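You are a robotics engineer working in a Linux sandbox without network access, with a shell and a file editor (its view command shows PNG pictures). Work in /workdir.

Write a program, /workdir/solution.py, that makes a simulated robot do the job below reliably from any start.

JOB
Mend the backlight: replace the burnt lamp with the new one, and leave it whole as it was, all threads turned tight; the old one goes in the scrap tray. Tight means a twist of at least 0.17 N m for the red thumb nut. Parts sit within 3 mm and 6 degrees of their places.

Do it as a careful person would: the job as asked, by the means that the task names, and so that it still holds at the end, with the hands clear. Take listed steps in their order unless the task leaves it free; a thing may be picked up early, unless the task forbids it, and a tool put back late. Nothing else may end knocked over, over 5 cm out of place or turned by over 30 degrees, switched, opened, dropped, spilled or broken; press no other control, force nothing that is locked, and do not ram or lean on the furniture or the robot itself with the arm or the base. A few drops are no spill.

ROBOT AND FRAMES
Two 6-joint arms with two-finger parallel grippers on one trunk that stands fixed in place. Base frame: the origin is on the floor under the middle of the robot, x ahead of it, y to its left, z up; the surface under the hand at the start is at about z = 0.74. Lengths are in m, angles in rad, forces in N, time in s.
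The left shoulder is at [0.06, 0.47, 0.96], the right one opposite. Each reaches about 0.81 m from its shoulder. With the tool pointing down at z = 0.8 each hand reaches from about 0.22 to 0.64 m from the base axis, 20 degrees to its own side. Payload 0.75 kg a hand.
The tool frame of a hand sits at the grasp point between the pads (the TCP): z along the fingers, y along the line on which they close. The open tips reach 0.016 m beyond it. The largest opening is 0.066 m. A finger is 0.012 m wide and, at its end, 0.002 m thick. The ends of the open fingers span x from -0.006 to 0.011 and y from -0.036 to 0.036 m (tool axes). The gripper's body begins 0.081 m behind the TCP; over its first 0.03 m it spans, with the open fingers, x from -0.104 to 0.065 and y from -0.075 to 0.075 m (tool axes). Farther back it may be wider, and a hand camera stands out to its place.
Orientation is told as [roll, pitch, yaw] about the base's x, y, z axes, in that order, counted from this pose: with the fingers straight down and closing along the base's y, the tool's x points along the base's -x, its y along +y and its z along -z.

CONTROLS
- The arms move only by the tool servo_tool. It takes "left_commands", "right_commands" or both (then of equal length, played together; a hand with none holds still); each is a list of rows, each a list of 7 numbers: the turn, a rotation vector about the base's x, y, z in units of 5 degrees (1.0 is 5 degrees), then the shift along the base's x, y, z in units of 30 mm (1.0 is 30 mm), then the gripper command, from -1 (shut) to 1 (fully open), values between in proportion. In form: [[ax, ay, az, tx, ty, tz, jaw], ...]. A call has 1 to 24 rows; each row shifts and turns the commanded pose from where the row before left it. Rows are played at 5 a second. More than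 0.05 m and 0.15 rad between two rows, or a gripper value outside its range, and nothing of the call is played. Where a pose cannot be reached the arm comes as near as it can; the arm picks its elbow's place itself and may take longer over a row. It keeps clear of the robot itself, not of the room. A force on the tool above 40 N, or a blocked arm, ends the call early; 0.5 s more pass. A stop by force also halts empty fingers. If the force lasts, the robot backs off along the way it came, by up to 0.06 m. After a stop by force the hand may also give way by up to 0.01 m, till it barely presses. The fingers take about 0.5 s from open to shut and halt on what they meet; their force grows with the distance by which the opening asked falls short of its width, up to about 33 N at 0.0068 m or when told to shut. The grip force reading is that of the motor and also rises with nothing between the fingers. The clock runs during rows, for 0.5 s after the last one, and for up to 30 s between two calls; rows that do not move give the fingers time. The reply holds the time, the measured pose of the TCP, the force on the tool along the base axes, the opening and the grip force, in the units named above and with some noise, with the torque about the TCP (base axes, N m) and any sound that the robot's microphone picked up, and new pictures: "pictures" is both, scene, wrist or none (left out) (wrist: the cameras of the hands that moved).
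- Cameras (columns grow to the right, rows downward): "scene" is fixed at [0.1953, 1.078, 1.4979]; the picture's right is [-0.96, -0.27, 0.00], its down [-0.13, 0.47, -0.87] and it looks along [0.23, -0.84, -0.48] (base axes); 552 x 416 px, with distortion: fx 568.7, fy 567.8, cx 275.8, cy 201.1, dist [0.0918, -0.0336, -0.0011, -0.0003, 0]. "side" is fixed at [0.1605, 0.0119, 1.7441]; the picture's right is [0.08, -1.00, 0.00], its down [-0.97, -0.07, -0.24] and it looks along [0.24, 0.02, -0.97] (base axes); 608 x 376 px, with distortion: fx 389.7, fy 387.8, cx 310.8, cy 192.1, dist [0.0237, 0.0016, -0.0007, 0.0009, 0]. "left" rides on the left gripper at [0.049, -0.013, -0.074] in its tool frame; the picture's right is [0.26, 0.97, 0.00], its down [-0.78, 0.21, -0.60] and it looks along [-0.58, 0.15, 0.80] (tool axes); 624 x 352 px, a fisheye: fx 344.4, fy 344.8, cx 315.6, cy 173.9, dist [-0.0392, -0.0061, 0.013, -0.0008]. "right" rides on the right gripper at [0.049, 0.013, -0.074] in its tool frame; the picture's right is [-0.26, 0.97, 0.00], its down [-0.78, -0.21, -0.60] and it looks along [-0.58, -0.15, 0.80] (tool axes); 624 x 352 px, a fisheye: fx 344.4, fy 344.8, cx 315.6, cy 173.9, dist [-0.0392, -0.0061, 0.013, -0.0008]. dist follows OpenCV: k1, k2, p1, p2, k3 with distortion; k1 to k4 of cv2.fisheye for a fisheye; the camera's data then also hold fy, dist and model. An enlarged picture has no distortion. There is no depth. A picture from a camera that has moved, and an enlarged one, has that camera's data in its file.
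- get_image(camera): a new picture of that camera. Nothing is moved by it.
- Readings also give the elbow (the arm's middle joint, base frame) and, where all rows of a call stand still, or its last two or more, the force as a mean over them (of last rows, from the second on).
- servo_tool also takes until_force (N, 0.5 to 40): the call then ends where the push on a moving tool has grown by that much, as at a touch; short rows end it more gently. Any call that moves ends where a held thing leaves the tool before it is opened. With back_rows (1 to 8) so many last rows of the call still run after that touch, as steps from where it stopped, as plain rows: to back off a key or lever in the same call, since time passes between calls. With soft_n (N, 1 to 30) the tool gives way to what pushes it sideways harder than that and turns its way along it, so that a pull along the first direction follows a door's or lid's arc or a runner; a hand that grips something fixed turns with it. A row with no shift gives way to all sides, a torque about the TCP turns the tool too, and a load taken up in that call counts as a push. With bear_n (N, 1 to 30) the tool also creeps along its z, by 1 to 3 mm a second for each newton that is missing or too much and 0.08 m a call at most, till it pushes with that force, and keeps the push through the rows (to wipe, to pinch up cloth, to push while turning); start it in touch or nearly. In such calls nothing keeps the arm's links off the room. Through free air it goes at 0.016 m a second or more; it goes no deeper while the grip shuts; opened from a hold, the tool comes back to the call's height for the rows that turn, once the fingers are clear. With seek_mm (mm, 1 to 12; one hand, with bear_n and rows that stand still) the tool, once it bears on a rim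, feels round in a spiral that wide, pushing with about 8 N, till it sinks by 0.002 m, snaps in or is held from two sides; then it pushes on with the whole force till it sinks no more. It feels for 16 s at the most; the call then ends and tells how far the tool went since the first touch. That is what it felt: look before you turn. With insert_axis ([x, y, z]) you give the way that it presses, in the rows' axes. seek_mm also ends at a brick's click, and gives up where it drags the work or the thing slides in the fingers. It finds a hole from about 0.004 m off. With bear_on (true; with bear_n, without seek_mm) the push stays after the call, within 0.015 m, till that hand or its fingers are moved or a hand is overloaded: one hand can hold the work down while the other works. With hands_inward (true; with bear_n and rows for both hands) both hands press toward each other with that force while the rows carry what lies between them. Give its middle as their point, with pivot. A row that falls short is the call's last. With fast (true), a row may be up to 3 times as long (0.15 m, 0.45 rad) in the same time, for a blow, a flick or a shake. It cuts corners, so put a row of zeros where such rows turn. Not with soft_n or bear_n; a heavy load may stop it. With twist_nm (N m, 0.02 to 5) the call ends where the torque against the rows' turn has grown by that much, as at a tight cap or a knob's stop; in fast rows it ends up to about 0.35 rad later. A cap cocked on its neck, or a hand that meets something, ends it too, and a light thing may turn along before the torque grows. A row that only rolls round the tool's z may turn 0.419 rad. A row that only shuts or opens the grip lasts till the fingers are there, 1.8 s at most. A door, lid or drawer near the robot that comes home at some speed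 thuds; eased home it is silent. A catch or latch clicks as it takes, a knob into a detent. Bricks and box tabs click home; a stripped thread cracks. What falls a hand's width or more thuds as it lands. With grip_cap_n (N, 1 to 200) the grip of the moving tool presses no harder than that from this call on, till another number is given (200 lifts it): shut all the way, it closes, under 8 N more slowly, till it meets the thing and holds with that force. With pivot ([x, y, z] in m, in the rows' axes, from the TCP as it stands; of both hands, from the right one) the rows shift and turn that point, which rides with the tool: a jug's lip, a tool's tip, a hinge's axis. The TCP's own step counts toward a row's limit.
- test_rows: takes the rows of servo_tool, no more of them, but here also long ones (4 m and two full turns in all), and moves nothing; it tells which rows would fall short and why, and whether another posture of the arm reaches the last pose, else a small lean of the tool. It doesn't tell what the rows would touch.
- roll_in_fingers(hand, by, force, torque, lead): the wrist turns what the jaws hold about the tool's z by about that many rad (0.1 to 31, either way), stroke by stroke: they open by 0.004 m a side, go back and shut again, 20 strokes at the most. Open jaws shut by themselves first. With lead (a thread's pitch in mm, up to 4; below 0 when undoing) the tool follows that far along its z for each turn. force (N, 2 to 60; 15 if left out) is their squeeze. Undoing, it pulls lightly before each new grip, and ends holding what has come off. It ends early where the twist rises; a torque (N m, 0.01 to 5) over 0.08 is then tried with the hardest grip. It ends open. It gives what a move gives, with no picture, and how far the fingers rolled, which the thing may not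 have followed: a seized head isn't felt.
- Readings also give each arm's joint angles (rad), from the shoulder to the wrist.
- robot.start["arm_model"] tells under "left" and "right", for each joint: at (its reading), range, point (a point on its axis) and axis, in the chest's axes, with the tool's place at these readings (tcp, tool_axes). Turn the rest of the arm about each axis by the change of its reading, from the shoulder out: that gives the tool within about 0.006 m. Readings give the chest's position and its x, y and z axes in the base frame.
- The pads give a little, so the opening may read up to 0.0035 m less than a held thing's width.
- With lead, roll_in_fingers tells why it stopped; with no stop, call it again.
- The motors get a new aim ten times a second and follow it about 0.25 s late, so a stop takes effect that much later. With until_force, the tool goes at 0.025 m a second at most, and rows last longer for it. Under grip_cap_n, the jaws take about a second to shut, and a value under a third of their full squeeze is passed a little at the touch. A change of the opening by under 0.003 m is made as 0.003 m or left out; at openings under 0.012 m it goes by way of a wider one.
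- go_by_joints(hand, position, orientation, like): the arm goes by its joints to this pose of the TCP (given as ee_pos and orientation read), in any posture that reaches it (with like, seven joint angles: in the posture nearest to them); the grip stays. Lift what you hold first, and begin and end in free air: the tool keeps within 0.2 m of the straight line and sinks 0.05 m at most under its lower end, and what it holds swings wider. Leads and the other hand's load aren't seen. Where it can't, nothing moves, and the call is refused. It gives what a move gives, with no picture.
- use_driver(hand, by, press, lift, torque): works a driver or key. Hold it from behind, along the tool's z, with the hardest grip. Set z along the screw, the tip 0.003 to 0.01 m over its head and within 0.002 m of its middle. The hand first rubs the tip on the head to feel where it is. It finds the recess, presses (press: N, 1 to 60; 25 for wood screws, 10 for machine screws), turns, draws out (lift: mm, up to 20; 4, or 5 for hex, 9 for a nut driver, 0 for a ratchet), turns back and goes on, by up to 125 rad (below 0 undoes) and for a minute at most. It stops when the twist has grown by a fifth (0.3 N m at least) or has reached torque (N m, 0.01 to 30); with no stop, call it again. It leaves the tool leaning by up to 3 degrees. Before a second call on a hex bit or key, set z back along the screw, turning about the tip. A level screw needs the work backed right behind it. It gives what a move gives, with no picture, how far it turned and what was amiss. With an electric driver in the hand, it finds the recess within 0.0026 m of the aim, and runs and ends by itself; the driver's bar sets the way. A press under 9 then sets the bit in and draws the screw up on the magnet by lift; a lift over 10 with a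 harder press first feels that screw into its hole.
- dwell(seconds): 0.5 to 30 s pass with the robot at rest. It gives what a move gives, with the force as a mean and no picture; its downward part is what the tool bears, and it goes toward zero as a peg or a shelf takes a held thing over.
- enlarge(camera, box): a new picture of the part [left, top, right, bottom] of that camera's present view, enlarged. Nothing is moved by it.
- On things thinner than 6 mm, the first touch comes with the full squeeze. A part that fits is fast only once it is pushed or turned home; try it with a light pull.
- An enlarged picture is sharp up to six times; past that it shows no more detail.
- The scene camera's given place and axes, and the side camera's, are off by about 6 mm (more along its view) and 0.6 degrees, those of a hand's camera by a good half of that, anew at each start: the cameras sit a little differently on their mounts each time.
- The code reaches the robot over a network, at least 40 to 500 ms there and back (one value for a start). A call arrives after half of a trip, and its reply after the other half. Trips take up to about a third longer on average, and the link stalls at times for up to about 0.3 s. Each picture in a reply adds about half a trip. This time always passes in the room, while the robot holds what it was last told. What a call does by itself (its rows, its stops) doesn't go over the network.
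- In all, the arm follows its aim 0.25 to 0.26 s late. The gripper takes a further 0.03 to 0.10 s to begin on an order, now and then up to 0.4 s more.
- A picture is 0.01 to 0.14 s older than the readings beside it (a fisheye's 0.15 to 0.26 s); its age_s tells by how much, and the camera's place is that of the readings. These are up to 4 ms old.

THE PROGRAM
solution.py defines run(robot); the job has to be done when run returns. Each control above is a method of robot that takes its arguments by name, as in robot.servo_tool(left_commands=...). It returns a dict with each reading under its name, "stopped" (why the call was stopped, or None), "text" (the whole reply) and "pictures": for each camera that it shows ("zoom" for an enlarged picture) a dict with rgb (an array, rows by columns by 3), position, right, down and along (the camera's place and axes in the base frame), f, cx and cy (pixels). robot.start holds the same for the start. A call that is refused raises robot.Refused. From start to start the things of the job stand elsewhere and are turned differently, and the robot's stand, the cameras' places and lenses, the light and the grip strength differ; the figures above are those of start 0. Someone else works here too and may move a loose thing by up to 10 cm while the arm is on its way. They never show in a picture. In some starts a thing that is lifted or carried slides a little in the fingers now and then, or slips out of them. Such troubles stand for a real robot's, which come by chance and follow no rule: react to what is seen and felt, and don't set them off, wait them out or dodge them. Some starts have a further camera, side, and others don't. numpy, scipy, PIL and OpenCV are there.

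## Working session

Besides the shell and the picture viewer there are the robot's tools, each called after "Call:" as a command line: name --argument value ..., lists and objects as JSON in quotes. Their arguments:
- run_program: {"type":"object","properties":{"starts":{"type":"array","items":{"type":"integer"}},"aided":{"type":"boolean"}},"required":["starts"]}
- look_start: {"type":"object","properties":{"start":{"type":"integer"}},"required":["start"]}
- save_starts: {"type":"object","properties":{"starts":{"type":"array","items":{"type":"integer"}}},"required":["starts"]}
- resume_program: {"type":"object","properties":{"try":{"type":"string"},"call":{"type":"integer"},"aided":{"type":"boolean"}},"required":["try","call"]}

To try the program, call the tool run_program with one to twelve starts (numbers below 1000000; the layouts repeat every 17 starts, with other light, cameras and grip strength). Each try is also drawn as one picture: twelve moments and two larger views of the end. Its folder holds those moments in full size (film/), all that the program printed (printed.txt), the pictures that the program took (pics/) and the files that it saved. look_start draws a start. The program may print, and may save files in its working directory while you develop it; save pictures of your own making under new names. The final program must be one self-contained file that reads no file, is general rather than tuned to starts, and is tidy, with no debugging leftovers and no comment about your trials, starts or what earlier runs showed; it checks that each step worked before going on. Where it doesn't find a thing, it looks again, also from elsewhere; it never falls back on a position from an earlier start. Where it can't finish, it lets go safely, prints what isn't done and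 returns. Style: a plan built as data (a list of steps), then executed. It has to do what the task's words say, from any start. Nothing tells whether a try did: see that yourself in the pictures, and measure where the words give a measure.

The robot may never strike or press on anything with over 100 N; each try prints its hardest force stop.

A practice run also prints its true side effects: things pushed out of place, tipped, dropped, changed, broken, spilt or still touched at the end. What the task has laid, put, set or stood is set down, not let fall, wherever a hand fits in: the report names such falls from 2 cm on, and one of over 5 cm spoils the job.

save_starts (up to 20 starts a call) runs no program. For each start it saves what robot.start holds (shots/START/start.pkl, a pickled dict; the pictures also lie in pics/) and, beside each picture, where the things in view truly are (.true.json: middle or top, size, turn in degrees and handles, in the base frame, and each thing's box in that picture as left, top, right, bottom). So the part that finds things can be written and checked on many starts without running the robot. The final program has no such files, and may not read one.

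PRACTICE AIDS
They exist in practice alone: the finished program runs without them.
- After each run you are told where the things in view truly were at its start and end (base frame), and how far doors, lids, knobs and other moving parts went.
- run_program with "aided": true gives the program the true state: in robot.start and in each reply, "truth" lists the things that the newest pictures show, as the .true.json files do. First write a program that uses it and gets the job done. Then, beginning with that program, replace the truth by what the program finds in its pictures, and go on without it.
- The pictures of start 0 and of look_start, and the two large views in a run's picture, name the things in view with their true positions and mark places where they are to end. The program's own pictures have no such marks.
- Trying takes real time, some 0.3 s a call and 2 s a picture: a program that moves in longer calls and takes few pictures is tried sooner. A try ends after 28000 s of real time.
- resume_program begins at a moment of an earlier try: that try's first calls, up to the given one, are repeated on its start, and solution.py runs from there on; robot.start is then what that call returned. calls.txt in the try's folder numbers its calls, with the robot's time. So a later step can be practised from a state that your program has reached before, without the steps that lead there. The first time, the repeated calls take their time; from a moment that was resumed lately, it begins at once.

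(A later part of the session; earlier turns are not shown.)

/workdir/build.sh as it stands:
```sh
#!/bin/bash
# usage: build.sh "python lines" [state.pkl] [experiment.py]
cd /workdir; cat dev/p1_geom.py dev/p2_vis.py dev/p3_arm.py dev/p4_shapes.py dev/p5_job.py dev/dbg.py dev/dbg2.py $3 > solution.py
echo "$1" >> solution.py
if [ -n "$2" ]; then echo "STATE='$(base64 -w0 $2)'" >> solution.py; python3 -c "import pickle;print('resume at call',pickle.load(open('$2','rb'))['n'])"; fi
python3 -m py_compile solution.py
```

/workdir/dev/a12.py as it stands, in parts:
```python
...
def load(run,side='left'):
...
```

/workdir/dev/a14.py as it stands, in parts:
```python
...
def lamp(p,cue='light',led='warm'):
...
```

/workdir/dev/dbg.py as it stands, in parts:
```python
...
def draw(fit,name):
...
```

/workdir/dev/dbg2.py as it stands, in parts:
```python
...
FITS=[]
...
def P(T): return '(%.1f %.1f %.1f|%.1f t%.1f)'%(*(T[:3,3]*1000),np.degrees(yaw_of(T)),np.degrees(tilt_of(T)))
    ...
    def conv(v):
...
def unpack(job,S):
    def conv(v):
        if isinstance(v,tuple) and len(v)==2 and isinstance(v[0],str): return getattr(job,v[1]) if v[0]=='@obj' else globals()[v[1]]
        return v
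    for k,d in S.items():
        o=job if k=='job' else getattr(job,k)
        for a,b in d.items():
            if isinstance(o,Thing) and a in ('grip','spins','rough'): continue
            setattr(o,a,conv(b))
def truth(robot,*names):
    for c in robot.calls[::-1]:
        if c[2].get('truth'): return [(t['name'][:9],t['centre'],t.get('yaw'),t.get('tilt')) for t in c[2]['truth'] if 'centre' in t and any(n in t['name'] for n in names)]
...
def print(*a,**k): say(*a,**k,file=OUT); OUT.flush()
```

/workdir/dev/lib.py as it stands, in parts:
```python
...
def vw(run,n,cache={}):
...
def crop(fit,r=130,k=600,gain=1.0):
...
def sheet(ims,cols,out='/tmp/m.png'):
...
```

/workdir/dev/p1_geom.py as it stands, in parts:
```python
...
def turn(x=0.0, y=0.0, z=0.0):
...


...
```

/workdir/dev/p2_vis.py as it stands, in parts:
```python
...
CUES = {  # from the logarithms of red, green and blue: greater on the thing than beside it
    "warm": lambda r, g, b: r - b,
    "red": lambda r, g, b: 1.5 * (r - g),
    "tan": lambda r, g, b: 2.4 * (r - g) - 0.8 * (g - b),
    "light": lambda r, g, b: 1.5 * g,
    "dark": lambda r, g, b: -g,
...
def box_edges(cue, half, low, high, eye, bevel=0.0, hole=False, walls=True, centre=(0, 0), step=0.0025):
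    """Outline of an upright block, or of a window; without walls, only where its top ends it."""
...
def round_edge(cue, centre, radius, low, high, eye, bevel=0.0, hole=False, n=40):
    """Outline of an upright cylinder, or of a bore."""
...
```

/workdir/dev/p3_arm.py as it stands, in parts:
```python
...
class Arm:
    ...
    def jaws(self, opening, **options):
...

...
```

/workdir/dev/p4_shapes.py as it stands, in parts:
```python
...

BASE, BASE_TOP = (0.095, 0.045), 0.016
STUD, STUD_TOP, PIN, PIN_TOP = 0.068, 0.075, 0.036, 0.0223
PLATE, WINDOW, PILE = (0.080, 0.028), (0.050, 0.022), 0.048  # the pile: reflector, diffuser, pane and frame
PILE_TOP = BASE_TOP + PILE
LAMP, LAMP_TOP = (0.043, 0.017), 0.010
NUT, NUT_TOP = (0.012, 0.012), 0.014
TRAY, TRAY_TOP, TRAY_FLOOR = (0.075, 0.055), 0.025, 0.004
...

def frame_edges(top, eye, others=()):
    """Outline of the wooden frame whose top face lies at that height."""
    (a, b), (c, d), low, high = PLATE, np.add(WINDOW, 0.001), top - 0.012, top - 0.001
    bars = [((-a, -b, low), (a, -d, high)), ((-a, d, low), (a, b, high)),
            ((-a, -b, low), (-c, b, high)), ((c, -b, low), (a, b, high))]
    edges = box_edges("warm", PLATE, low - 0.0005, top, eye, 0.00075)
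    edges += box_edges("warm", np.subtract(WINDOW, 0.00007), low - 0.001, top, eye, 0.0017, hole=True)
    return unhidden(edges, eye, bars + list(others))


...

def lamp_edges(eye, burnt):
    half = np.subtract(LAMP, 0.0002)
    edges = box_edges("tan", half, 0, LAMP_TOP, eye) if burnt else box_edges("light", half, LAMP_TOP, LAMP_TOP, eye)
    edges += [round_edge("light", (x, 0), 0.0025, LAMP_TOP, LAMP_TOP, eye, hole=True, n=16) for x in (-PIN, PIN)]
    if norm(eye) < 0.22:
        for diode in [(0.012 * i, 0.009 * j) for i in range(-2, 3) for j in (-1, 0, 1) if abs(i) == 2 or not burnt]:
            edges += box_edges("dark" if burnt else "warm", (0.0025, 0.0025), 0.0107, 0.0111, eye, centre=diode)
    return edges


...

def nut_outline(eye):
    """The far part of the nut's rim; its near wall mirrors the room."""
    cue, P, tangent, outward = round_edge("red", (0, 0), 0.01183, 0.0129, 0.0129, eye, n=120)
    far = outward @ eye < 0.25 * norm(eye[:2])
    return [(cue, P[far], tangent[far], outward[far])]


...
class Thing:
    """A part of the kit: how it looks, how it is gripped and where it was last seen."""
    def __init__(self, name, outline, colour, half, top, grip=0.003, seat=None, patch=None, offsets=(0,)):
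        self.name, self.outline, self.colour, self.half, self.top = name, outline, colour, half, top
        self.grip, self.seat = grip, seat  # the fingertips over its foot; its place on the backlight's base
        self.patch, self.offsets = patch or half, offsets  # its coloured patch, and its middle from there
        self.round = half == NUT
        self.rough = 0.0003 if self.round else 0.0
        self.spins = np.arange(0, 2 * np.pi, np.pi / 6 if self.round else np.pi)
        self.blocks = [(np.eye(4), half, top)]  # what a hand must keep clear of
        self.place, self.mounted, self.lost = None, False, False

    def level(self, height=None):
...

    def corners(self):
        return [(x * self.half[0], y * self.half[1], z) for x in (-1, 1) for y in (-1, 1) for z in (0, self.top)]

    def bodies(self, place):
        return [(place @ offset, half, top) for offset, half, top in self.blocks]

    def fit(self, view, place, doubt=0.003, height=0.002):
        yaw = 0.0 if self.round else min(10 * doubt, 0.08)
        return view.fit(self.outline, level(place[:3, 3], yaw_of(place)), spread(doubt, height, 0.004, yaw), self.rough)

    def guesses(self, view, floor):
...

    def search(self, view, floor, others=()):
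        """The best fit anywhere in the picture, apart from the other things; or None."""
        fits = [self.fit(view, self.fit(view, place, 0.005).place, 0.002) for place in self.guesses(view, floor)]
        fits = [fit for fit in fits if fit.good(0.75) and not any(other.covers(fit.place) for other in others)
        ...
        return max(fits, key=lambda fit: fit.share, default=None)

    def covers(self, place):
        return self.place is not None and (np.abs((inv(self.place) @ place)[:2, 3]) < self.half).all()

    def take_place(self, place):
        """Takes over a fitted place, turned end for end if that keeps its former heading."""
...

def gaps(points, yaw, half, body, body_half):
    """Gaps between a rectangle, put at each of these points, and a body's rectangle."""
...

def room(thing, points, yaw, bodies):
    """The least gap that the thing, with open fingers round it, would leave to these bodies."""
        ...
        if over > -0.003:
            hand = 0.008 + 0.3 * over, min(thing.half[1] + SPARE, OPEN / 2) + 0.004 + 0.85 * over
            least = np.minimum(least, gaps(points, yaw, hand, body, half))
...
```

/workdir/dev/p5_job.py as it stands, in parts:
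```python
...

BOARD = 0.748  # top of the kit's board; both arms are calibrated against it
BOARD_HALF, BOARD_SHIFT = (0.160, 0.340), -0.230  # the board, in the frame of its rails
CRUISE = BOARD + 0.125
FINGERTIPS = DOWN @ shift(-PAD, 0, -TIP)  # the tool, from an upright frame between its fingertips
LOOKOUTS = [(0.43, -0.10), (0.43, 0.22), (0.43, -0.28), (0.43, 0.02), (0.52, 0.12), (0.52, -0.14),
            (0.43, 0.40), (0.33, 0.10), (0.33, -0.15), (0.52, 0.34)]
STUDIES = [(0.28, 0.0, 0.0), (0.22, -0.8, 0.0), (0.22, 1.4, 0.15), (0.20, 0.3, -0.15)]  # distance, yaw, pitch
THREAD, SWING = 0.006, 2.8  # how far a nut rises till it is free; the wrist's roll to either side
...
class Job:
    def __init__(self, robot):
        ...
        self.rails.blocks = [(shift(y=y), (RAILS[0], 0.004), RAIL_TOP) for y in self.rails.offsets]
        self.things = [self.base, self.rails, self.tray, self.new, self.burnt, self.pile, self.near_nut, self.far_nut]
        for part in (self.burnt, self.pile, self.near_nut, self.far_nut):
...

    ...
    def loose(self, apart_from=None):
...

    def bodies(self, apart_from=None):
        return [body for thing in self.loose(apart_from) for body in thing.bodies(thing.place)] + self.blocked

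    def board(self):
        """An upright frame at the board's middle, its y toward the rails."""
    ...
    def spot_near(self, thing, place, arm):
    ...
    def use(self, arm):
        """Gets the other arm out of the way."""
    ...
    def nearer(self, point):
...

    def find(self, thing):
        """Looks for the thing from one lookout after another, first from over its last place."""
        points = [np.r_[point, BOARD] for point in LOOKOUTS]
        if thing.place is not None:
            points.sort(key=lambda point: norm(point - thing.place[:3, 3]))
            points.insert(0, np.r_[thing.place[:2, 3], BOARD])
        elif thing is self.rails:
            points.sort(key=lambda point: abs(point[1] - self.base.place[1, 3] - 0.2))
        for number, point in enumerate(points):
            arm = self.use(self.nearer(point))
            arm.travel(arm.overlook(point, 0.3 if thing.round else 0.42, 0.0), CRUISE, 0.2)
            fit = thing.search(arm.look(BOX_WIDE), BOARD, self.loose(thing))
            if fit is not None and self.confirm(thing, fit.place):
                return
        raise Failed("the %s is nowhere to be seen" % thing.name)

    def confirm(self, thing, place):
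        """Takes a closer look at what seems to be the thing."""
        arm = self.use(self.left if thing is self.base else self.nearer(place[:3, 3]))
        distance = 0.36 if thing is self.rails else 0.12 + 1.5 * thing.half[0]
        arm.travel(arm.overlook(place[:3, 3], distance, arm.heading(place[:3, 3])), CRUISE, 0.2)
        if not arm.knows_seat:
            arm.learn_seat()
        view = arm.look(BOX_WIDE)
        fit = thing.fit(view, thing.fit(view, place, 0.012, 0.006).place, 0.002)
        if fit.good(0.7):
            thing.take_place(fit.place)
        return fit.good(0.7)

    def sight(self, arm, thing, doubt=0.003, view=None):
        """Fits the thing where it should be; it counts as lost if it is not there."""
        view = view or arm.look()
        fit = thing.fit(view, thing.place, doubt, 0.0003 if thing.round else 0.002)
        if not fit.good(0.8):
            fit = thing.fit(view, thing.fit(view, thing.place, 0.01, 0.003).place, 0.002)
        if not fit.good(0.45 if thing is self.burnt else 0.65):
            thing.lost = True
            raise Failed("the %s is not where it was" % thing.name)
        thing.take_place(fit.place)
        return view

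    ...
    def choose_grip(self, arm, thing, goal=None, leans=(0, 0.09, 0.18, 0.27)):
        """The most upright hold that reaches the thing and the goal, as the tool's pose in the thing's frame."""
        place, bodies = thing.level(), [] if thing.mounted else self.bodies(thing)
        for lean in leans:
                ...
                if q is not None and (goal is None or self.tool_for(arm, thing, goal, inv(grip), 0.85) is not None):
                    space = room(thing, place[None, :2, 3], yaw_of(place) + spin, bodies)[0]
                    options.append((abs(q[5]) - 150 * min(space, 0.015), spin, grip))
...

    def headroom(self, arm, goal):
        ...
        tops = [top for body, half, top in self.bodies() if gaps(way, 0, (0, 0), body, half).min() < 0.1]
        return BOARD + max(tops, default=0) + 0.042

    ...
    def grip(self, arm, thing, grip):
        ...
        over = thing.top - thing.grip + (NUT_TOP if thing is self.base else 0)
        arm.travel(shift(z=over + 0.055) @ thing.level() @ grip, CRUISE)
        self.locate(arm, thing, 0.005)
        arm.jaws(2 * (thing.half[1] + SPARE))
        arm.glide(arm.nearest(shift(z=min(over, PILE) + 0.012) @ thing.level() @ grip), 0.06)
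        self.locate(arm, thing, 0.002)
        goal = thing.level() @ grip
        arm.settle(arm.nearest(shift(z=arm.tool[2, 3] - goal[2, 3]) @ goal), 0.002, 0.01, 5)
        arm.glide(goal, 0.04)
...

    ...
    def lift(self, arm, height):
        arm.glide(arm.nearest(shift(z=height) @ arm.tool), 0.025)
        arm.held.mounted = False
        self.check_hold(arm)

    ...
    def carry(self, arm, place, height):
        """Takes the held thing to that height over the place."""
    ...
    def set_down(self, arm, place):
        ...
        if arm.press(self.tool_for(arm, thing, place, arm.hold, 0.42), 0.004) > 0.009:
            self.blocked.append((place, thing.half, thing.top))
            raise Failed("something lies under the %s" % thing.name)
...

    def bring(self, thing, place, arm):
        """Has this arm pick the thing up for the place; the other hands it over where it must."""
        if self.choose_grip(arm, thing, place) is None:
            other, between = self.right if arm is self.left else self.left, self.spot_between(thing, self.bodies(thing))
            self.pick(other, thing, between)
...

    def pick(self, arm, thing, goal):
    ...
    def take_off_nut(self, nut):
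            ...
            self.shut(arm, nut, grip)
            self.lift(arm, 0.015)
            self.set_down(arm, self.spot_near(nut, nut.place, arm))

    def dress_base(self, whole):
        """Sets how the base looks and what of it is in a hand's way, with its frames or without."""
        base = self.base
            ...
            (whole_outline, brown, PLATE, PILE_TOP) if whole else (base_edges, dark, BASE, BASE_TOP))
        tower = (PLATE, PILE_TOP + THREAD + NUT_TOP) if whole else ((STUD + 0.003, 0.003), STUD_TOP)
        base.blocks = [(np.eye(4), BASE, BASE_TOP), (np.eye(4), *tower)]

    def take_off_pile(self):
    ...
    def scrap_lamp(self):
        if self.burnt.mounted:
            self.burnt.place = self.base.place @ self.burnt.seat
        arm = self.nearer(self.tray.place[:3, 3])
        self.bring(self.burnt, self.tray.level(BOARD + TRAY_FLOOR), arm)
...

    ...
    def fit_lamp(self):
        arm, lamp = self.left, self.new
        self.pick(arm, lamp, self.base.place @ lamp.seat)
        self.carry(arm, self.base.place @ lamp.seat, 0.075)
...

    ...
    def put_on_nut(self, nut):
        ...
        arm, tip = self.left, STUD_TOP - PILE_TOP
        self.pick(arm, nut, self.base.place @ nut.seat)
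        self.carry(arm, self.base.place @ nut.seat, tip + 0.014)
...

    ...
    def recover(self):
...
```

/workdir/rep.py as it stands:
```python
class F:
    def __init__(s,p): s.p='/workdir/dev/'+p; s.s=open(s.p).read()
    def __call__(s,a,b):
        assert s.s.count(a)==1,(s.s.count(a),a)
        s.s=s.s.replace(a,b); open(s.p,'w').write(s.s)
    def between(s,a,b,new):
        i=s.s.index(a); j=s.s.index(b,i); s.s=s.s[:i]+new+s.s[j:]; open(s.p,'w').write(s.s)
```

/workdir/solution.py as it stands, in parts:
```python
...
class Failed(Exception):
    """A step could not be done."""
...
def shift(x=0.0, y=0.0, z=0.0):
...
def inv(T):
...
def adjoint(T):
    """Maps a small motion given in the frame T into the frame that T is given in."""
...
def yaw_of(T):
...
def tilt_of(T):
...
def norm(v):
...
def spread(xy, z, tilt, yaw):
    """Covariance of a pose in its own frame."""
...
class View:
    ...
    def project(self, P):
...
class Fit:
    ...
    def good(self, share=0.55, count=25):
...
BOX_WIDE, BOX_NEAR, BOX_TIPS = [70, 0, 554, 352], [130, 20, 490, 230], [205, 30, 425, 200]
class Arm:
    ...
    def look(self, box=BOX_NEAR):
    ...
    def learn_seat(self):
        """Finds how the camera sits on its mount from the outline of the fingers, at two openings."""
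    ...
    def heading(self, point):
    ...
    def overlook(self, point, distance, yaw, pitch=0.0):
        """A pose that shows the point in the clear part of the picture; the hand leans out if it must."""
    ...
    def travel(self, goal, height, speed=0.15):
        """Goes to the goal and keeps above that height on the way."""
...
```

```bash
cd /workdir; cp -r dev dev_v1; cat > /tmp/ed.py <<'E'
exec(open('/workdir/rep.py').read())
s=F('p4_shapes.py')
s('''def frame_edges(top, eye, others=()):''','''def framed(outer, inner, floor, top):
    """A floor with four walls round it, as (place, half size, top) of each."""
    (x, y), (a, b) = np.add(outer, inner) / 2, np.subtract(outer, inner) / 2
    return [(shift(), outer, floor)] + [wall for side in (-1, 1) for wall in (
        (shift(x=side * x), (a, outer[1]), top), (shift(y=side * y), (outer[0], b), top))]


def frame_edges(top, eye, others=()):''')
s('''        self.blocks = [(np.eye(4), half, top)]  # what a hand must keep clear of
        self.place, self.mounted, self.lost = None, False, False
''','''        self.blocks = [(shift(), half, top)]  # what a hand must keep clear of
        self.share = 0.7  # how much of its outline a picture has to show
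        self.place, self.mounted, self.lost, self.askew = None, False, False, False
''')
s('''    def corners(self):''','''    def stance(self):
        return self.place if self.askew else self.level()

    def corners(self):''')
s('''        return [(place @ offset, half, top) for offset, half, top in self.blocks]''','''        return [(place @ offset, half, place[2, 3] + top) for offset, half, top in self.blocks]''')
s('''        yaw = 0.0 if self.round else min(10 * doubt, 0.08)
        return view.fit(self.outline, level(place[:3, 3], yaw_of(place)), spread(doubt, height, 0.004, yaw), self.rough)
''','''        yaw, tilt = 0.0 if self.round else min(10 * doubt, 0.08), min(30 * doubt, 0.2) if self.askew else 0.004
        place = place if self.askew else level(place[:3, 3], yaw_of(place))
        return view.fit(self.outline, place, spread(doubt, height, tilt, yaw), self.rough)
''')
s.between('''    def search(self, view, floor, others=()):''','''    def covers(self''','''    def search(self, view, floors, height):
        """Places on or near these floors at which the outline fits the picture, the best first."""
        guesses, places = [place for floor in floors for place in self.guesses(view, floor)], []
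        fits = [self.fit(view, self.fit(view, place, 0.005, height).place, 0.002, height) for place in guesses]
        for fit in sorted(fits, key=lambda fit: -fit.share):
            off_floor = np.abs(fit.place[2, 3] - np.array(floors)).min() - np.sqrt(view.doubt[2, 2])
            if fit.good(self.share - 0.1 * self.lost) and off_floor < 0.008 + height and all(
                    norm(view.project(fit.seen[:3, 3]) - uv) > 15 for uv, _ in places):
                places.append((view.project(fit.seen[:3, 3]), fit.place))
        return [place for _, place in places[:3]]

''')
s.between('''def room(thing''','''            hand = 0.008''','''def room(thing, points, yaw, bodies, foot=BOARD):
    """The least gap that the thing, with open fingers round it, would leave to these bodies."""
    least = np.ones(len(points))
    for body, half, top in bodies:
        over = min(top - foot - thing.grip, 0.05)
        if over > -0.001:
            least = np.minimum(least, gaps(points, yaw, thing.half, body, half))
''')
s('''BASE, BASE_TOP = (0.095, 0.045), 0.016''','''BOARD = 0.748  # top of the kit's board; both arms are calibrated against it
BOARD_HALF, BOARD_SHIFT = (0.160, 0.340), -0.230  # the board, in the frame of its rails
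BASE, BASE_TOP = (0.095, 0.045), 0.016''')
j=F('p5_job.py')
j('''BOARD = 0.748  # top of the kit's board; both arms are calibrated against it
BOARD_HALF, BOARD_SHIFT = (0.160, 0.340), -0.230  # the board, in the frame of its rails
''','')
j('''        self.things = [''','''        self.tray.blocks = framed(TRAY, np.subtract(TRAY, 0.004), TRAY_FLOOR, TRAY_TOP)
        self.pile.blocks = framed(PLATE, WINDOW, PILE - 0.012, PILE)
        self.burnt.share = 0.55
        self.things = [''')
j.between('''    def find(self, thing):''','''    def sight(self''','''    def find(self, thing):
        """Looks for the thing from one lookout after another, first round its last place."""
        lookouts = [(np.r_[point, BOARD], 0.0) for point in LOOKOUTS]
        if thing.place is not None:
            lookouts.sort(key=lambda lookout: norm(lookout[0] - thing.place[:3, 3]))
            lookouts[:0] = [(np.r_[thing.place[:2, 3], BOARD], yaw) for yaw in (0.0, 1.6, -2.4)]
        elif thing is self.rails:
            lookouts.sort(key=lambda lookout: abs(lookout[0][1] - self.base.place[1, 3] - 0.2))
        fallen = thing.lost and thing.seat is not None
        thing.askew = fallen and not thing.round
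        for point, yaw in lookouts:
            arm = self.use(self.nearer(point))
            arm.travel(arm.overlook(point, 0.3 if fallen else 0.42, yaw), CRUISE, 0.2)
            view = arm.look(BOX_WIDE)
            for place in thing.search(view, FLOORS, 0.012) if fallen else thing.search(view, [BOARD], 0.002):
                if self.confirm_fallen(thing, place) if fallen else self.confirm(thing, place):
                    return
        raise Failed("the %s is nowhere to be seen" % thing.name)

    def close_look(self, thing, place, yaw):
        arm = self.use(self.left if thing is self.base else self.nearer(place[:3, 3]))
        distance = 0.36 if thing is self.rails else max(0.12 + 1.5 * thing.half[0], 0.2)
        arm.travel(arm.overlook(place[:3, 3], distance, arm.heading(place[:3, 3]) + yaw), CRUISE, 0.2)
        if not arm.knows_seat:
            arm.learn_seat()
        return arm.look(BOX_WIDE)

    def confirm(self, thing, place):
        """Takes a closer look at what seems to be the thing, standing free on the board."""
        if any(other.covers(place) for other in self.loose(thing)):
            return False
        view = self.close_look(thing, place, 0.0)
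        fit = thing.fit(view, thing.fit(view, place, 0.012, 0.006).place, 0.002)
        if fit.good(thing.share):
            thing.take_place(fit.place)
        return fit.good(thing.share)

    def confirm_fallen(self, thing, place):
        """Looks at a part from two sides, since it may lie on anything and at a slant."""
        doubt, seen = spread(0.008, 0.015, 0.15 * thing.askew, 0.08 * thing.askew), []
        for yaw in (0.0, 2.2, -2.2, 1.1):
            view = self.close_look(thing, place, yaw)
            fit = view.fit(thing.outline, view.fit(thing.outline, place, doubt, thing.rough).place, doubt / 4, thing.rough)
            seen.append(fit.good(thing.share))
            if seen[-1]:
                back = adjoint(inv(fit.seen))
                place, doubt = fit.place, back @ fit.left @ back.T + spread(0.001, 0.001, 0.02 * thing.askew, 0.01 * thing.askew)
            if sum(seen) == 2 or seen == [False, False]:
                break
        twins = [other for other in self.things if other.name == thing.name and other is not thing and not other.lost]
        if not any(seen) or any(self.place_of(twin) is not None and norm((self.place_of(twin) - place)[:2, 3]) < 0.012 for twin in twins):
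            return False
        thing.take_place(place)
        thing.askew = thing.askew and tilt_of(place) > 0.06
        if not thing.askew and place[2, 3] < BOARD + 0.003:
            thing.place = thing.level(BOARD)
        return True

''')
j('''    def bodies(self, apart_from=None):''','''    def place_of(self, thing):
        return self.base.place @ thing.seat if thing.mounted else thing.place

    def bodies(self, apart_from=None):''')
j('''if not fit.good(0.45 if thing is self.burnt else 0.65):''','''if not fit.good(thing.share - 0.08):''')
j('''STUDIES = [''','''FLOORS = [BOARD, BOARD + 0.025, BOARD + 0.06]  # about where a fallen part may lie
STUDIES = [''')
j('''        place, bodies = thing.level(), [] if''','''        place, bodies = thing.stance(), [] if''')
j('''yaw_of(place) + spin, bodies)[0]''','''yaw_of(place) + spin, bodies, place[2, 3])[0]''')
j('''        return BOARD + max(tops, default=0) + 0.042''','''        return max(tops, default=BOARD) + 0.042''')
j('''@ thing.level() @ grip, CRUISE)''','''@ thing.stance() @ grip, CRUISE)''')
j('''+ 0.012) @ thing.level() @ grip), 0.06)''','''+ 0.012) @ thing.stance() @ grip), 0.06)''')
j('''        goal = thing.level() @ grip
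''','''        goal = thing.stance() @ grip
''')
j('''        arm.held.mounted = False
''','''        arm.held.mounted = arm.held.askew = False
''')
j('''self.blocked.append((place, thing.half, thing.top))''','''self.blocked.append((place, thing.half, place[2, 3] + thing.top))''')
j('''        if self.choose_grip(arm, thing, place) is None:
            other''','''        thing.place = self.place_of(thing)
        if self.choose_grip(arm, thing, place) is None:
            other''')
j('''        if self.burnt.mounted:
            self.burnt.place = self.base.place @ self.burnt.seat
''','')
j('''        tower = (PLATE, PILE_TOP + THREAD + NUT_TOP) if whole else ((STUD + 0.003, 0.003), STUD_TOP)
        base.blocks = [(np.eye(4), BASE, BASE_TOP), (np.eye(4), *tower)]
''','''        stud = (NUT, PILE_TOP + THREAD + NUT_TOP) if whole else ((0.003, 0.003), STUD_TOP)
        base.blocks = [(shift(), BASE, BASE_TOP), (shift(-STUD), *stud), (shift(STUD), *stud)]
        base.blocks += framed(PLATE, WINDOW, PILE_TOP - 0.012, PILE_TOP) if whole else []
''')
j('''            self.lift(arm, 0.015)
            self.set_down(arm, self.spot_near(nut, nut.place, arm))
''','''            self.lift(arm, 0.015)
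        else:
            self.bring(nut, self.spot_near(nut, nut.place, arm), arm)
        self.set_down(arm, self.spot_near(nut, nut.place, arm))
''')
j('''        self.pick(arm, lamp, self.base.place @ lamp.seat)''','''        self.bring(lamp, self.base.place @ lamp.seat, arm)''')
j('''        self.pick(arm, nut, self.base.place @ nut.seat)''','''        self.bring(nut, self.base.place @ nut.seat, arm)''')
d=F('dbg2.py')
d('''in ('grip','spins','rough'): continue''','''in ('grip','spins','rough','blocks','share'): continue''')
d('''            setattr(o,a,conv(b))
''','''            setattr(o,a,conv(b))
    job.dress_base(job.base.top>0.03); job.reserved=[(a,b,c+BOARD*(c<0.5)) for a,b,c in job.reserved]
''')
E
python3 /tmp/ed.py && ./build.sh "" && grep -n "def framed" -A3 solution.py | head; grep -E "^==|home" runs/040_start13/log.txt | cut -c1-250
```

```text
694:def framed(outer, inner, floor, top):
695-    """A floor with four walls round it, as (place, half size, top) of each."""
696-    (x, y), (a, b) = np.add(outer, inner) / 2, np.subtract(outer, inner) / 2
697-    return [(shift(), outer, floor)] + [wall for side in (-1, 1) for wall in (
== 0 #0 find the backlight
== 1 #13 calibrate the arms
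== 2 #36 find the other things
== 3 #64 lay out the work
   home (473.2 134.2 748.0|-90.8 t0.0) work (441.6 163.8 748.0|-90.8 t0.0) shelf (444.5 363.8 756.0|-90.8 t0.0) new (305.6 -123.6 747.5|98.1 t0.0) tray (453.0 -114.7 748.0|83.3 t0.0) rails (449.5 363.7 750.0|179.2 t0.0)
== 4 #64 lay the new lamp ready
== 5 #120 draw the backlight within easy reach
== 6 #151 take off the near thumb nut
== 9 #346 put the burnt lamp in the scrap tray
== 10 #402 set the new lamp on its pins
== 11 #449 put the frames back on the studs
== 12 #506 put the near thumb nut on its stud
== 14 #682 put the far thumb nut on its stud
== 16 #834 slide the backlight back to its place
== 17 #887 clear the hands
```

```bash
cd /workdir; cat > /tmp/ed.py <<'E'
exec(open('/workdir/rep.py').read())
s=F('p4_shapes.py')
s('''        over = min(top - foot - thing.grip, 0.05)
        if over > -0.001:
            least = np.minimum(least, gaps(points, yaw, thing.half, body, half))
''','''        over = min(top - foot - thing.grip, 0.05)
        if top > foot + 0.003:
            least = np.minimum(least, gaps(points, yaw, thing.half, body, half))
        if over > -0.003:
''')
E
python3 /tmp/ed.py; cat > dev/drop.py <<'E'

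def tru(robot,name,near=None):
    for c in robot.calls[::-1]:
        T=[t for t in c[2].get('truth',[]) if name in t['name'] and 'centre' in t]
        if T:
            t=min(T,key=lambda t: 0 if near is None else norm(np.array(t['centre'][:2])-near[:2]))
            return (t['centre'],t.get('yaw'),t.get('tilt'))
def drop(job,thing,place,height,tag):
    """carry the thing over the place, let it fall, and recover"""
    arm=job.left; robot=arm.robot; n=robot.n
    for k in range(3):
        try:
            if k: job.recover()
            job.bring(thing,place,arm); break
        except (Failed,robot.Refused) as e:
            say('   pick failed #%d'%robot.n,str(e)[:80]); draw(FITS[-1],'fail_%d'%robot.n)
    else: return False
    job.carry(arm,place,height); arm.jaws(arm.width+0.012); arm.jaws(0.0); n1=robot.n
    try: job.recover()
    except Failed as e: say(tag,'NOT FOUND #%d-%d'%(n1,robot.n),tru(robot,thing.name[-9:],place[:3,3])); return False
    c=thing.place@shift(z=thing.top/2)
    say(tag,'#%d %d-%d'%(n,n1,robot.n),'found',P(c),thing.askew,'true',tru(robot,thing.name[-9:],c[:3,3]))
    return True
E
cat > dev/e24.py <<'E'
def experiment(job):
    B=job.base.level(); R=job.rails.level(BOARD); L=job.burnt
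    for tag,place,h in (('on base',B@shift(0.004,0.003),0.095),('base edge',B@shift(0.0,-0.05)@turn(z=0.2),0.095),('base edge across',B@shift(0.0,-0.055)@turn(z=1.3),0.095),
        ('rail',R@shift(-0.09,-0.035),0.05),('pile',job.pile.level(BOARD)@shift(0.01,0.005)@turn(z=0.3),0.08),('rail across',R@shift(-0.09,-0.02)@turn(z=1.2),0.05)):
        if not drop(job,L,place,h,tag): return
    job.scrap_lamp(); say('scrapped',job.left.robot.n)
E
cat dev/drop.py dev/e24.py > /tmp/e.py; ./build.sh "VERBOSE=2" runs/040_start13/state_9.pkl /tmp/e.py
```

```text
resume at call 346
```

Call:
resume_program --try "040_start13" --call 346 --aided true

```text
start 13: the program ran to its end; ended at 652 s after 118 calls; force stops 0; side effects: lb burnt was dropped, not set down; picture: runs/042_start13/film.png
truly, at the start (base frame, m): new lamp middle [0.31, -0.119, 0.753], turned 99.0 degrees; white reflector middle [0.475, 0.14, 0.774], turned -90.0 degrees; blue diffuser frame middle [0.475, 0.14, 0.788], turned -90.0 degrees; opal pane middle [0.475, 0.14, 0.796], turned -90.0 degrees; wooden field frame middle [0.475, 0.14, 0.806], turned -90.0 degrees; red thumb nut middle [0.475, 0.208, 0.819], turned -90.0 degrees; red thumb nut middle [0.475, 0.072, 0.819], turned -90.0 degrees; scrap tray top [0.457, -0.109, 0.752], turned -96.0 degrees; backlight base middle [0.475, 0.14, 0.786], turned -90.0 degrees; repair kit board middle [0.45, 0.14, 0.748], turned -90.0 degrees; scrap tray middle [0.457, -0.109, 0.76], turned 84.0 degrees
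truly, at the end (base frame, m): new lamp middle [0.32, 0.168, 0.753], turned -89.0 degrees; white reflector middle [0.447, 0.369, 0.766], turned -90.0 degrees; blue diffuser frame middle [0.447, 0.369, 0.78], turned -90.0 degrees; opal pane middle [0.447, 0.369, 0.788], turned -90.0 degrees; wooden field frame middle [0.447, 0.369, 0.798], turned -90.0 degrees; red thumb nut middle [0.36, 0.263, 0.755], turned -30.0 degrees; red thumb nut middle [0.323, 0.085, 0.755], turned -54.0 degrees; burnt lamp middle [0.361, 0.159, 0.753], turned -79.0 degrees; scrap tray top [0.457, -0.109, 0.752], turned -96.0 degrees; backlight base middle [0.444, 0.167, 0.786], turned -90.0 degrees; repair kit board middle [0.45, 0.14, 0.748], turned -90.0 degrees; scrap tray middle [0.457, -0.109, 0.76], turned 84.0 degrees; backlight leaflet middle [0.744, 0.142, 0.873], turned -95.0 degrees
on base #346 365-378 found (444.4 161.8 770.8|-88.3 t4.3) True true ([0.446, 0.167, 0.772], -87.0, 4)
base edge #378 398-414 found (360.4 154.8 751.5|-80.2 t7.1) True true ([0.361, 0.159, 0.753], -79.0, 180)
   pick failed #420 the burnt lamp is not where it was
   pick failed #442 the burnt lamp is not where it was
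   pick failed #464 the burnt lamp is not where it was
```

```bash
cd /workdir; cat runs/042_start13/log.txt | cut -c1-150 | head -30; ls runs/042_start13; python3 mont.py /tmp/m.png 3 500 runs/042_start13/fail_420.png runs/042_start13/fail_442.png $(ls runs/042_start13/pics/*zoom.png | sed -n '14,17p')
```

```text
   #350 sight l backlight (442.7 161.7 747.9|-90.8 t0.0) 0.99 143
   #354 sight l backlight (442.7 161.8 747.7|-90.8 t0.0) 0.98 102
   #362 in hand burnt lamp [-0.4, 0.1, -1.1] [-0.02, -0.38, 0.04] 0.88 134 w 0.0331
   #383 sight l burnt lamp (444.2 161.6 766.5|-88.4 t4.7) 0.91 154
   #387 sight l burnt lamp (444.3 161.5 766.3|-88.4 t4.8) 0.95 162
   #394 in hand burnt lamp [-0.7, 0.1, -0.0] [0.08, 0.16, 0.16] 0.91 137 w 0.0331
   #420 sight l burnt lamp (361.0 154.8 746.5|-80.2 t7.1) 0.41 69
   #442 sight l burnt lamp (361.3 154.7 746.5|-80.2 t7.9) 0.35 59
   #464 sight l burnt lamp (361.2 155.0 746.4|-80.2 t7.1) 0.43 73
calls.pkl
calls.txt
fail_420.png
fail_442.png
fail_464.png
film
film.png
log.pkl
log.txt
low_420.png
low_442.png
low_464.png
pics
printed.txt
solution.py
```

View /tmp/m.png

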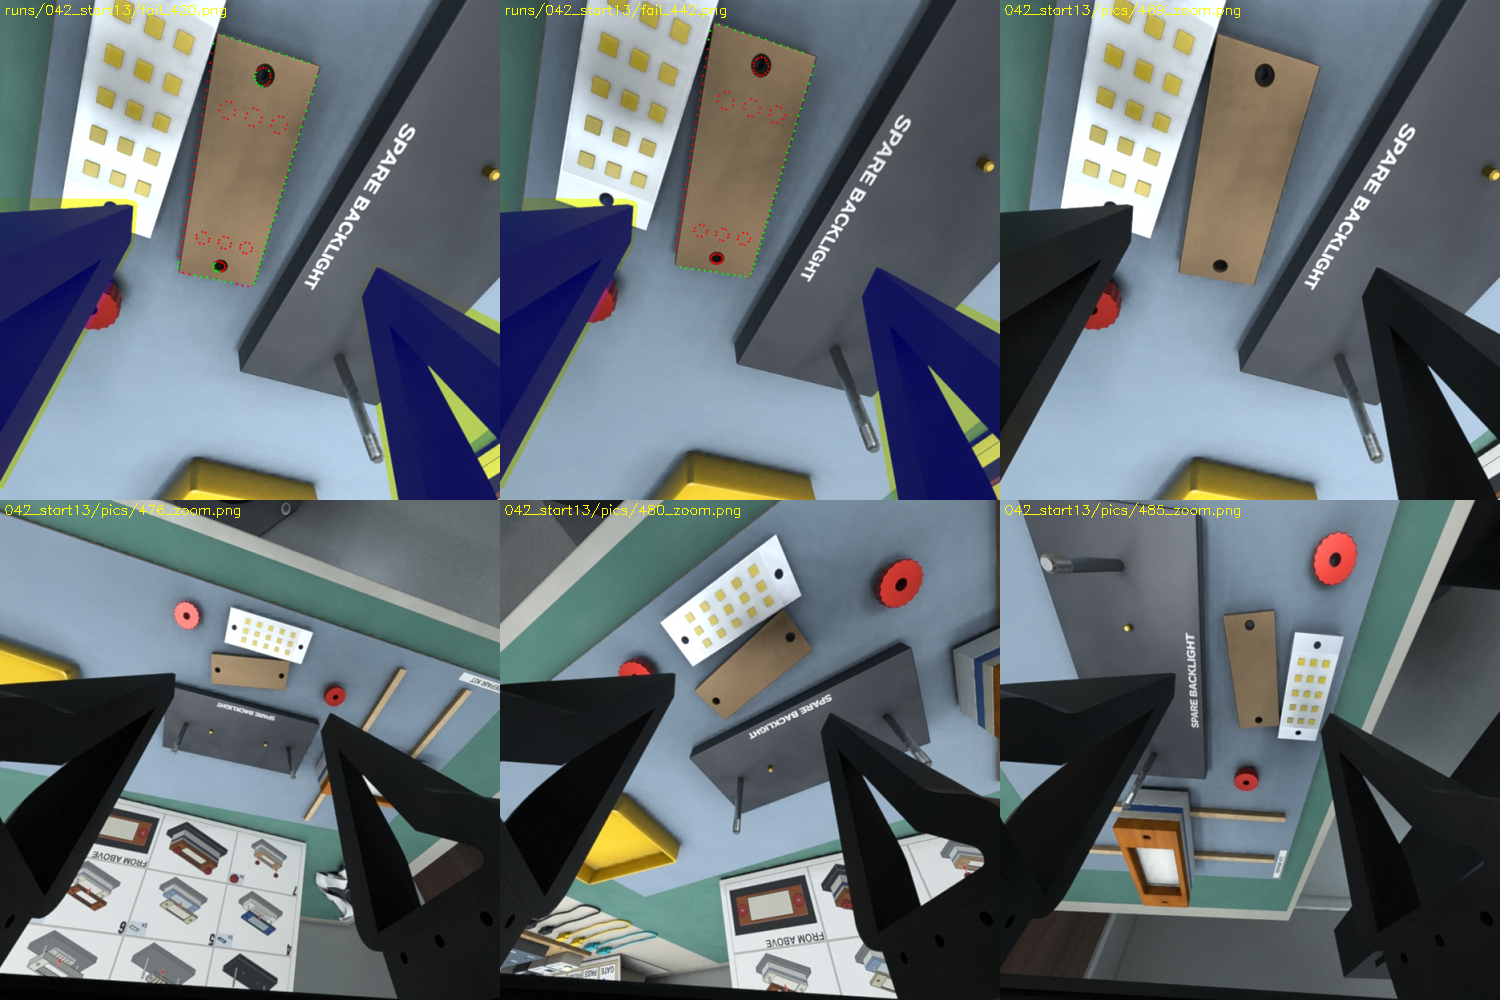

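```bash
cd /workdir; cat > /tmp/ed.py <<'E'
exec(open('/workdir/rep.py').read())
s=F('p4_shapes.py')
s.between('''def lamp_edges(eye, burnt):''','''def nut_outline''','''def lamp_holes(eye):
    return [round_edge("light", (x, 0), 0.0025, LAMP_TOP, LAMP_TOP, eye, hole=True, n=16) for x in (-PIN, PIN)]


def new_outline(eye):
    edges = box_edges("light", np.subtract(LAMP, 0.0002), LAMP_TOP, LAMP_TOP, eye) + lamp_holes(eye)
    if norm(eye) < 0.22:
        for diode in [(0.012 * i, 0.009 * j) for i in range(-2, 3) for j in (-1, 0, 1)]:
            edges += box_edges("warm", (0.0025, 0.0025), 0.0107, 0.0111, eye, centre=diode)
    return edges


def burnt_outline(eye):
    return box_edges("tan", np.subtract(LAMP, 0.0002), 0, LAMP_TOP, eye) + lamp_holes(eye)


''')
E
python3 /tmp/ed.py; cat > /tmp/a.py <<'E'
exec(open('/workdir/dev/lib.py').read())
run='/workdir/runs/042_start13'
L=pickle.load(open(run+'/log.pkl','rb')); print([l['n'] for l in L])
t=Thing("burnt lamp", burnt_outline, brown, LAMP, LAMP_TOP); t.askew=True; t.lost=True; t.share=.55
ims=[]
for n in [l['n'] for l in L if 398<l['n']<=420]+[442,464]:
    v=vw(run,n); place=level((0.360,0.1545,BOARD),np.radians(-79.5))
    f=view_fit=v.fit(t.outline,place,spread(0.004,0.006,0.15,0.05)); f=v.fit(t.outline,f.place,spread(0.002,0.003,0.07,0.03))
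    t.askew=False; g=t.fit(v,place); t.askew=True
    print(n,P(f.place),round(f.share,2),f.count,'| level',P(g.place),round(g.share,2), np.sqrt(np.diag(v.doubt)).round(4))
    ims.append(crop(f,r=170 if n>=420 else 120,k=500))
sheet(ims,3)
E
python3 /tmp/a.py
```

```text
[350, 354, 362, 372, 375, 378, 383, 387, 394, 405, 409, 414, 420, 427, 431, 436, 442, 449, 453, 458, 464]
405 (361.5 154.2 747.4|-80.0 t11.1) 1.0 122 | level (360.0 153.8 747.6|-80.1 t0.0) 0.78 [0.0009 0.0005 0.0006 0.0022 0.0022 0.002 ]
409 (361.4 154.1 746.0|-80.3 t7.3) 0.93 113 | level (360.1 154.1 747.5|-80.3 t0.0) 0.73 [0.0008 0.0007 0.0006 0.0023 0.0017 0.002 ]
414 (360.1 154.8 746.1|-80.1 t0.6) 0.9 110 | level (360.0 154.7 746.3|-80.1 t0.0) 0.91 [0.0006 0.0008 0.0007 0.0029 0.0024 0.0019]
420 (359.9 153.9 747.5|-80.0 t1.4) 0.54 66 | level (360.5 153.9 746.5|-80.0 t0.1) 0.79 [0.0006 0.0008 0.0007 0.0026 0.0019 0.0021]
442 (360.0 153.9 747.6|-80.1 t1.0) 0.48 59 | level (360.6 154.0 745.9|-80.0 t0.0) 0.73 [0.0006 0.0008 0.0007 0.0026 0.0019 0.0021]
464 (360.1 154.1 747.5|-80.0 t1.4) 0.51 62 | level (360.7 154.2 746.1|-80.0 t0.1) 0.78 [0.0006 0.0008 0.0007 0.0026 0.0019 0.0021]
```

View /tmp/m.png

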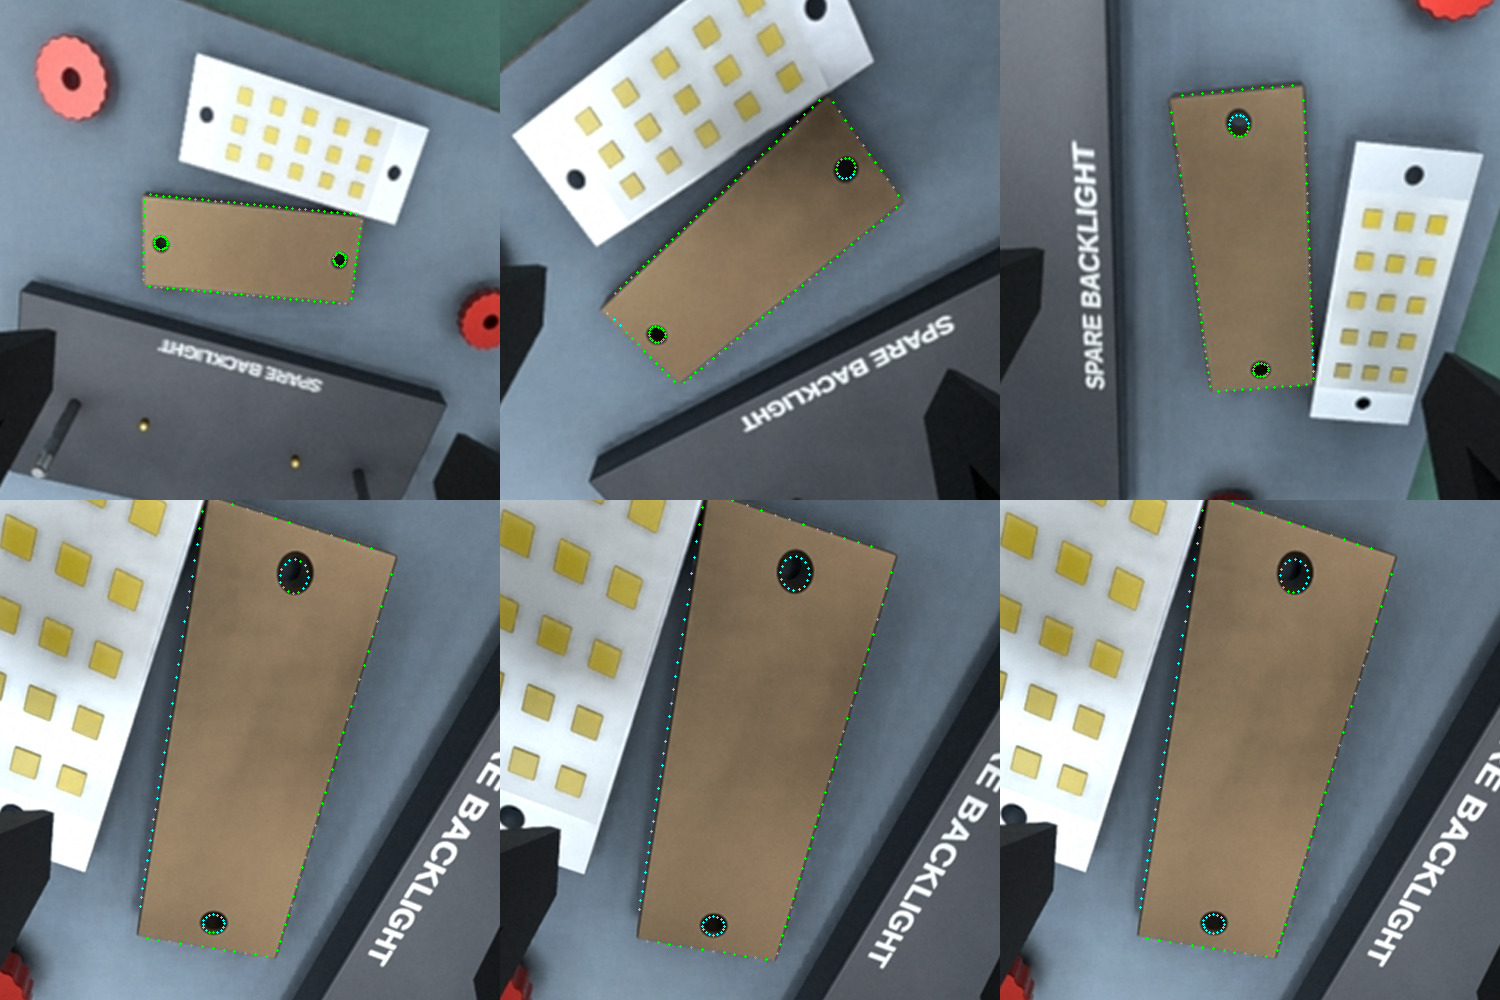

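```bash
cd /workdir; cat > /tmp/a.py <<'E'
exec(open('/workdir/dev/lib.py').read())
import glob
CUES['tan2']=lambda r,g,b: 2.4*(r-g)-0.8*(g-b)+0.6*g
H=np.subtract(LAMP,0.0002)
V={'walls':lambda e: box_edges("tan",H,0,LAMP_TOP,e)+lamp_holes(e),
   'nowall':lambda e: box_edges("tan",H,0,LAMP_TOP,e,walls=False)+lamp_holes(e),
   'top2':lambda e: box_edges("tan2",H,LAMP_TOP,LAMP_TOP,e)+lamp_holes(e)}
for run in sorted(glob.glob('/workdir/runs/040_*'))+['/workdir/runs/042_start13']:
    L=pickle.load(open(run+'/log.pkl','rb')); 
    ks=[k for k,l in enumerate(L) if l['held']=='burnt lamp']
    jobs=[]
    for k in ks:
        l=L[k]; T=l['camera']@inv(l['seat'])@l['hold']; jobs.append((l['n'],T,'hand'))
        if k+1<len(L) and L[k+1]['held'] is None and '042' not in run and '15' not in run: jobs.append((L[k+1]['n'],level(np.r_[T[:2,3],BOARD+0.002],yaw_of(T)),'down'))
    if '042' in run: jobs=[(n,level((0.360,0.1545,BOARD),np.radians(-79.5)),'flip') for n in (405,409,414,420)]+[(n,level((0.4443,0.1615,0.766),np.radians(-88.4)),'pins') for n in (375,378,383,387)]
    for n,T,kind in jobs[-4:] if '042' not in run else jobs:
        v=vw(run,n); s=''
        for name,o in V.items():
            f=v.fit(o,T,spread(0.004,0.004,0.12,0.05)); f=v.fit(o,f.place,spread(0.002,0.002,0.06,0.03))
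            s+=' | %s %.2f %3d z%.1f t%.1f'%(name,f.share,f.count,(f.place[2,3]-T[2,3])*1e3,np.degrees(tilt_of(inv(T)@f.place)))
        print(run[-2:],n,kind,s)
E
python3 /tmp/a.py
```

```text
11 450 hand  | walls 0.82  84 z0.2 t0.9 | nowall 0.93  84 z0.1 t1.0 | top2 0.29  31 z11.4 t9.0
11 454 hand  | walls 0.85  86 z1.6 t4.0 | nowall 0.83  74 z1.7 t3.9 | top2 0.46  48 z1.3 t4.3
11 457 hand  | walls 0.70  71 z0.2 t0.4 | nowall 0.80  71 z0.2 t0.4 | top2 0.69  71 z-1.6 t2.3
11 463 down  | walls 0.84  93 z2.9 t0.4 | nowall 0.86  93 z2.9 t0.4 | top2 0.78  90 z1.7 t5.2
13 389 hand  | walls 1.00 102 z0.4 t1.3 | nowall 1.00  90 z0.8 t0.6 | top2 0.71  73 z0.5 t2.1
13 393 hand  | walls 0.92  94 z0.2 t0.9 | nowall 0.97  87 z0.6 t0.6 | top2 0.54  55 z6.2 t8.8
13 396 hand  | walls 0.77  79 z0.7 t2.1 | nowall 0.73  66 z0.8 t2.1 | top2 0.64  66 z0.4 t2.3
13 402 down  | walls 0.79  96 z1.7 t1.0 | nowall 0.87  96 z1.8 t0.8 | top2 0.84 103 z1.8 t5.0
15 366 hand  | walls 0.94  99 z-0.8 t0.6 | nowall 0.94  87 z-0.7 t0.7 | top2 0.89  93 z-1.0 t1.5
t5 406 hand  | walls 0.90  95 z0.6 t0.5 | nowall 0.90  95 z0.6 t0.5 | top2 0.74  78 z0.3 t0.9
t5 411 hand  | walls 0.94  98 z0.2 t0.2 | nowall 0.94  98 z0.2 t0.2 | top2 0.60  61 z2.0 t7.0
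t5 414 hand  | walls 0.79  83 z-0.0 t0.6 | nowall 0.79  83 z-0.0 t0.6 | top2 0.74  78 z-0.4 t1.6
t5 420 down  | walls 0.65  79 z1.6 t0.6 | nowall 0.65  79 z1.6 t0.6 | top2 0.84 103 z1.8 t5.7
t7 403 hand  | walls 0.88  85 z0.1 t0.3 | nowall 1.00  69 z0.7 t0.8 | top2 0.81  80 z0.0 t1.2
t7 408 hand  | walls 0.89  85 z0.5 t0.5 | nowall 0.82  56 z0.4 t1.8 | top2 0.57  55 z3.1 t3.7
t7 411 hand  | walls 0.88  84 z-0.1 t0.3 | nowall 1.00  68 z0.2 t0.0 | top2 0.79  78 z-0.2 t1.7
t7 417 down  | walls 0.88 107 z0.7 t2.9 | nowall 0.94  72 z2.2 t0.2 | top2 0.84 103 z1.7 t2.2
t8 404 hand  | walls 1.00 102 z-0.1 t0.6 | nowall 1.00  90 z0.1 t0.0 | top2 0.79  82 z-0.1 t2.7
t8 409 hand  | walls 0.96  98 z0.3 t0.7 | nowall 0.96  86 z0.6 t0.5 | top2 0.51  52 z5.1 t6.7
t8 412 hand  | walls 0.85  87 z0.6 t1.4 | nowall 0.83  75 z0.7 t1.4 | top2 0.62  63 z0.1 t2.2
t8 418 down  | walls 0.85 104 z0.9 t0.7 | nowall 0.85  93 z1.3 t0.2 | top2 0.81  99 z1.2 t5.3
13 405 flip  | walls 1.00 122 z-1.1 t7.4 | nowall 1.00  89 z0.2 t0.7 | top2 0.99 121 z0.0 t1.5
13 409 flip  | walls 0.93 114 z-2.0 t6.4 | nowall 0.94  72 z1.0 t0.2 | top2 1.00 122 z0.0 t0.7
13 414 flip  | walls 0.90 110 z-1.9 t0.5 | nowall 0.90  99 z-0.9 t1.6 | top2 0.93 114 z-1.8 t1.6
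13 420 flip  | walls 0.48  59 z-0.6 t1.1 | nowall 0.75  58 z1.2 t0.5 | top2 0.74  90 z-0.8 t1.9
13 375 pins  | walls 0.66  80 z-0.0 t5.0 | nowall 0.74  66 z1.0 t3.6 | top2 0.96 117 z0.6 t5.4
13 378 pins  | walls 0.55  67 z-1.6 t3.2 | nowall 0.53  58 z-1.5 t3.3 | top2 0.94 115 z-3.1 t2.2
13 383 pins  | walls 0.89 108 z1.0 t4.5 | nowall 0.87 106 z0.5 t4.8 | top2 0.97 118 z0.1 t6.7
13 387 pins  | walls 0.94 115 z0.4 t4.7 | nowall 0.95 104 z0.4 t4.7 | top2 0.97 118 z0.1 t5.3
```

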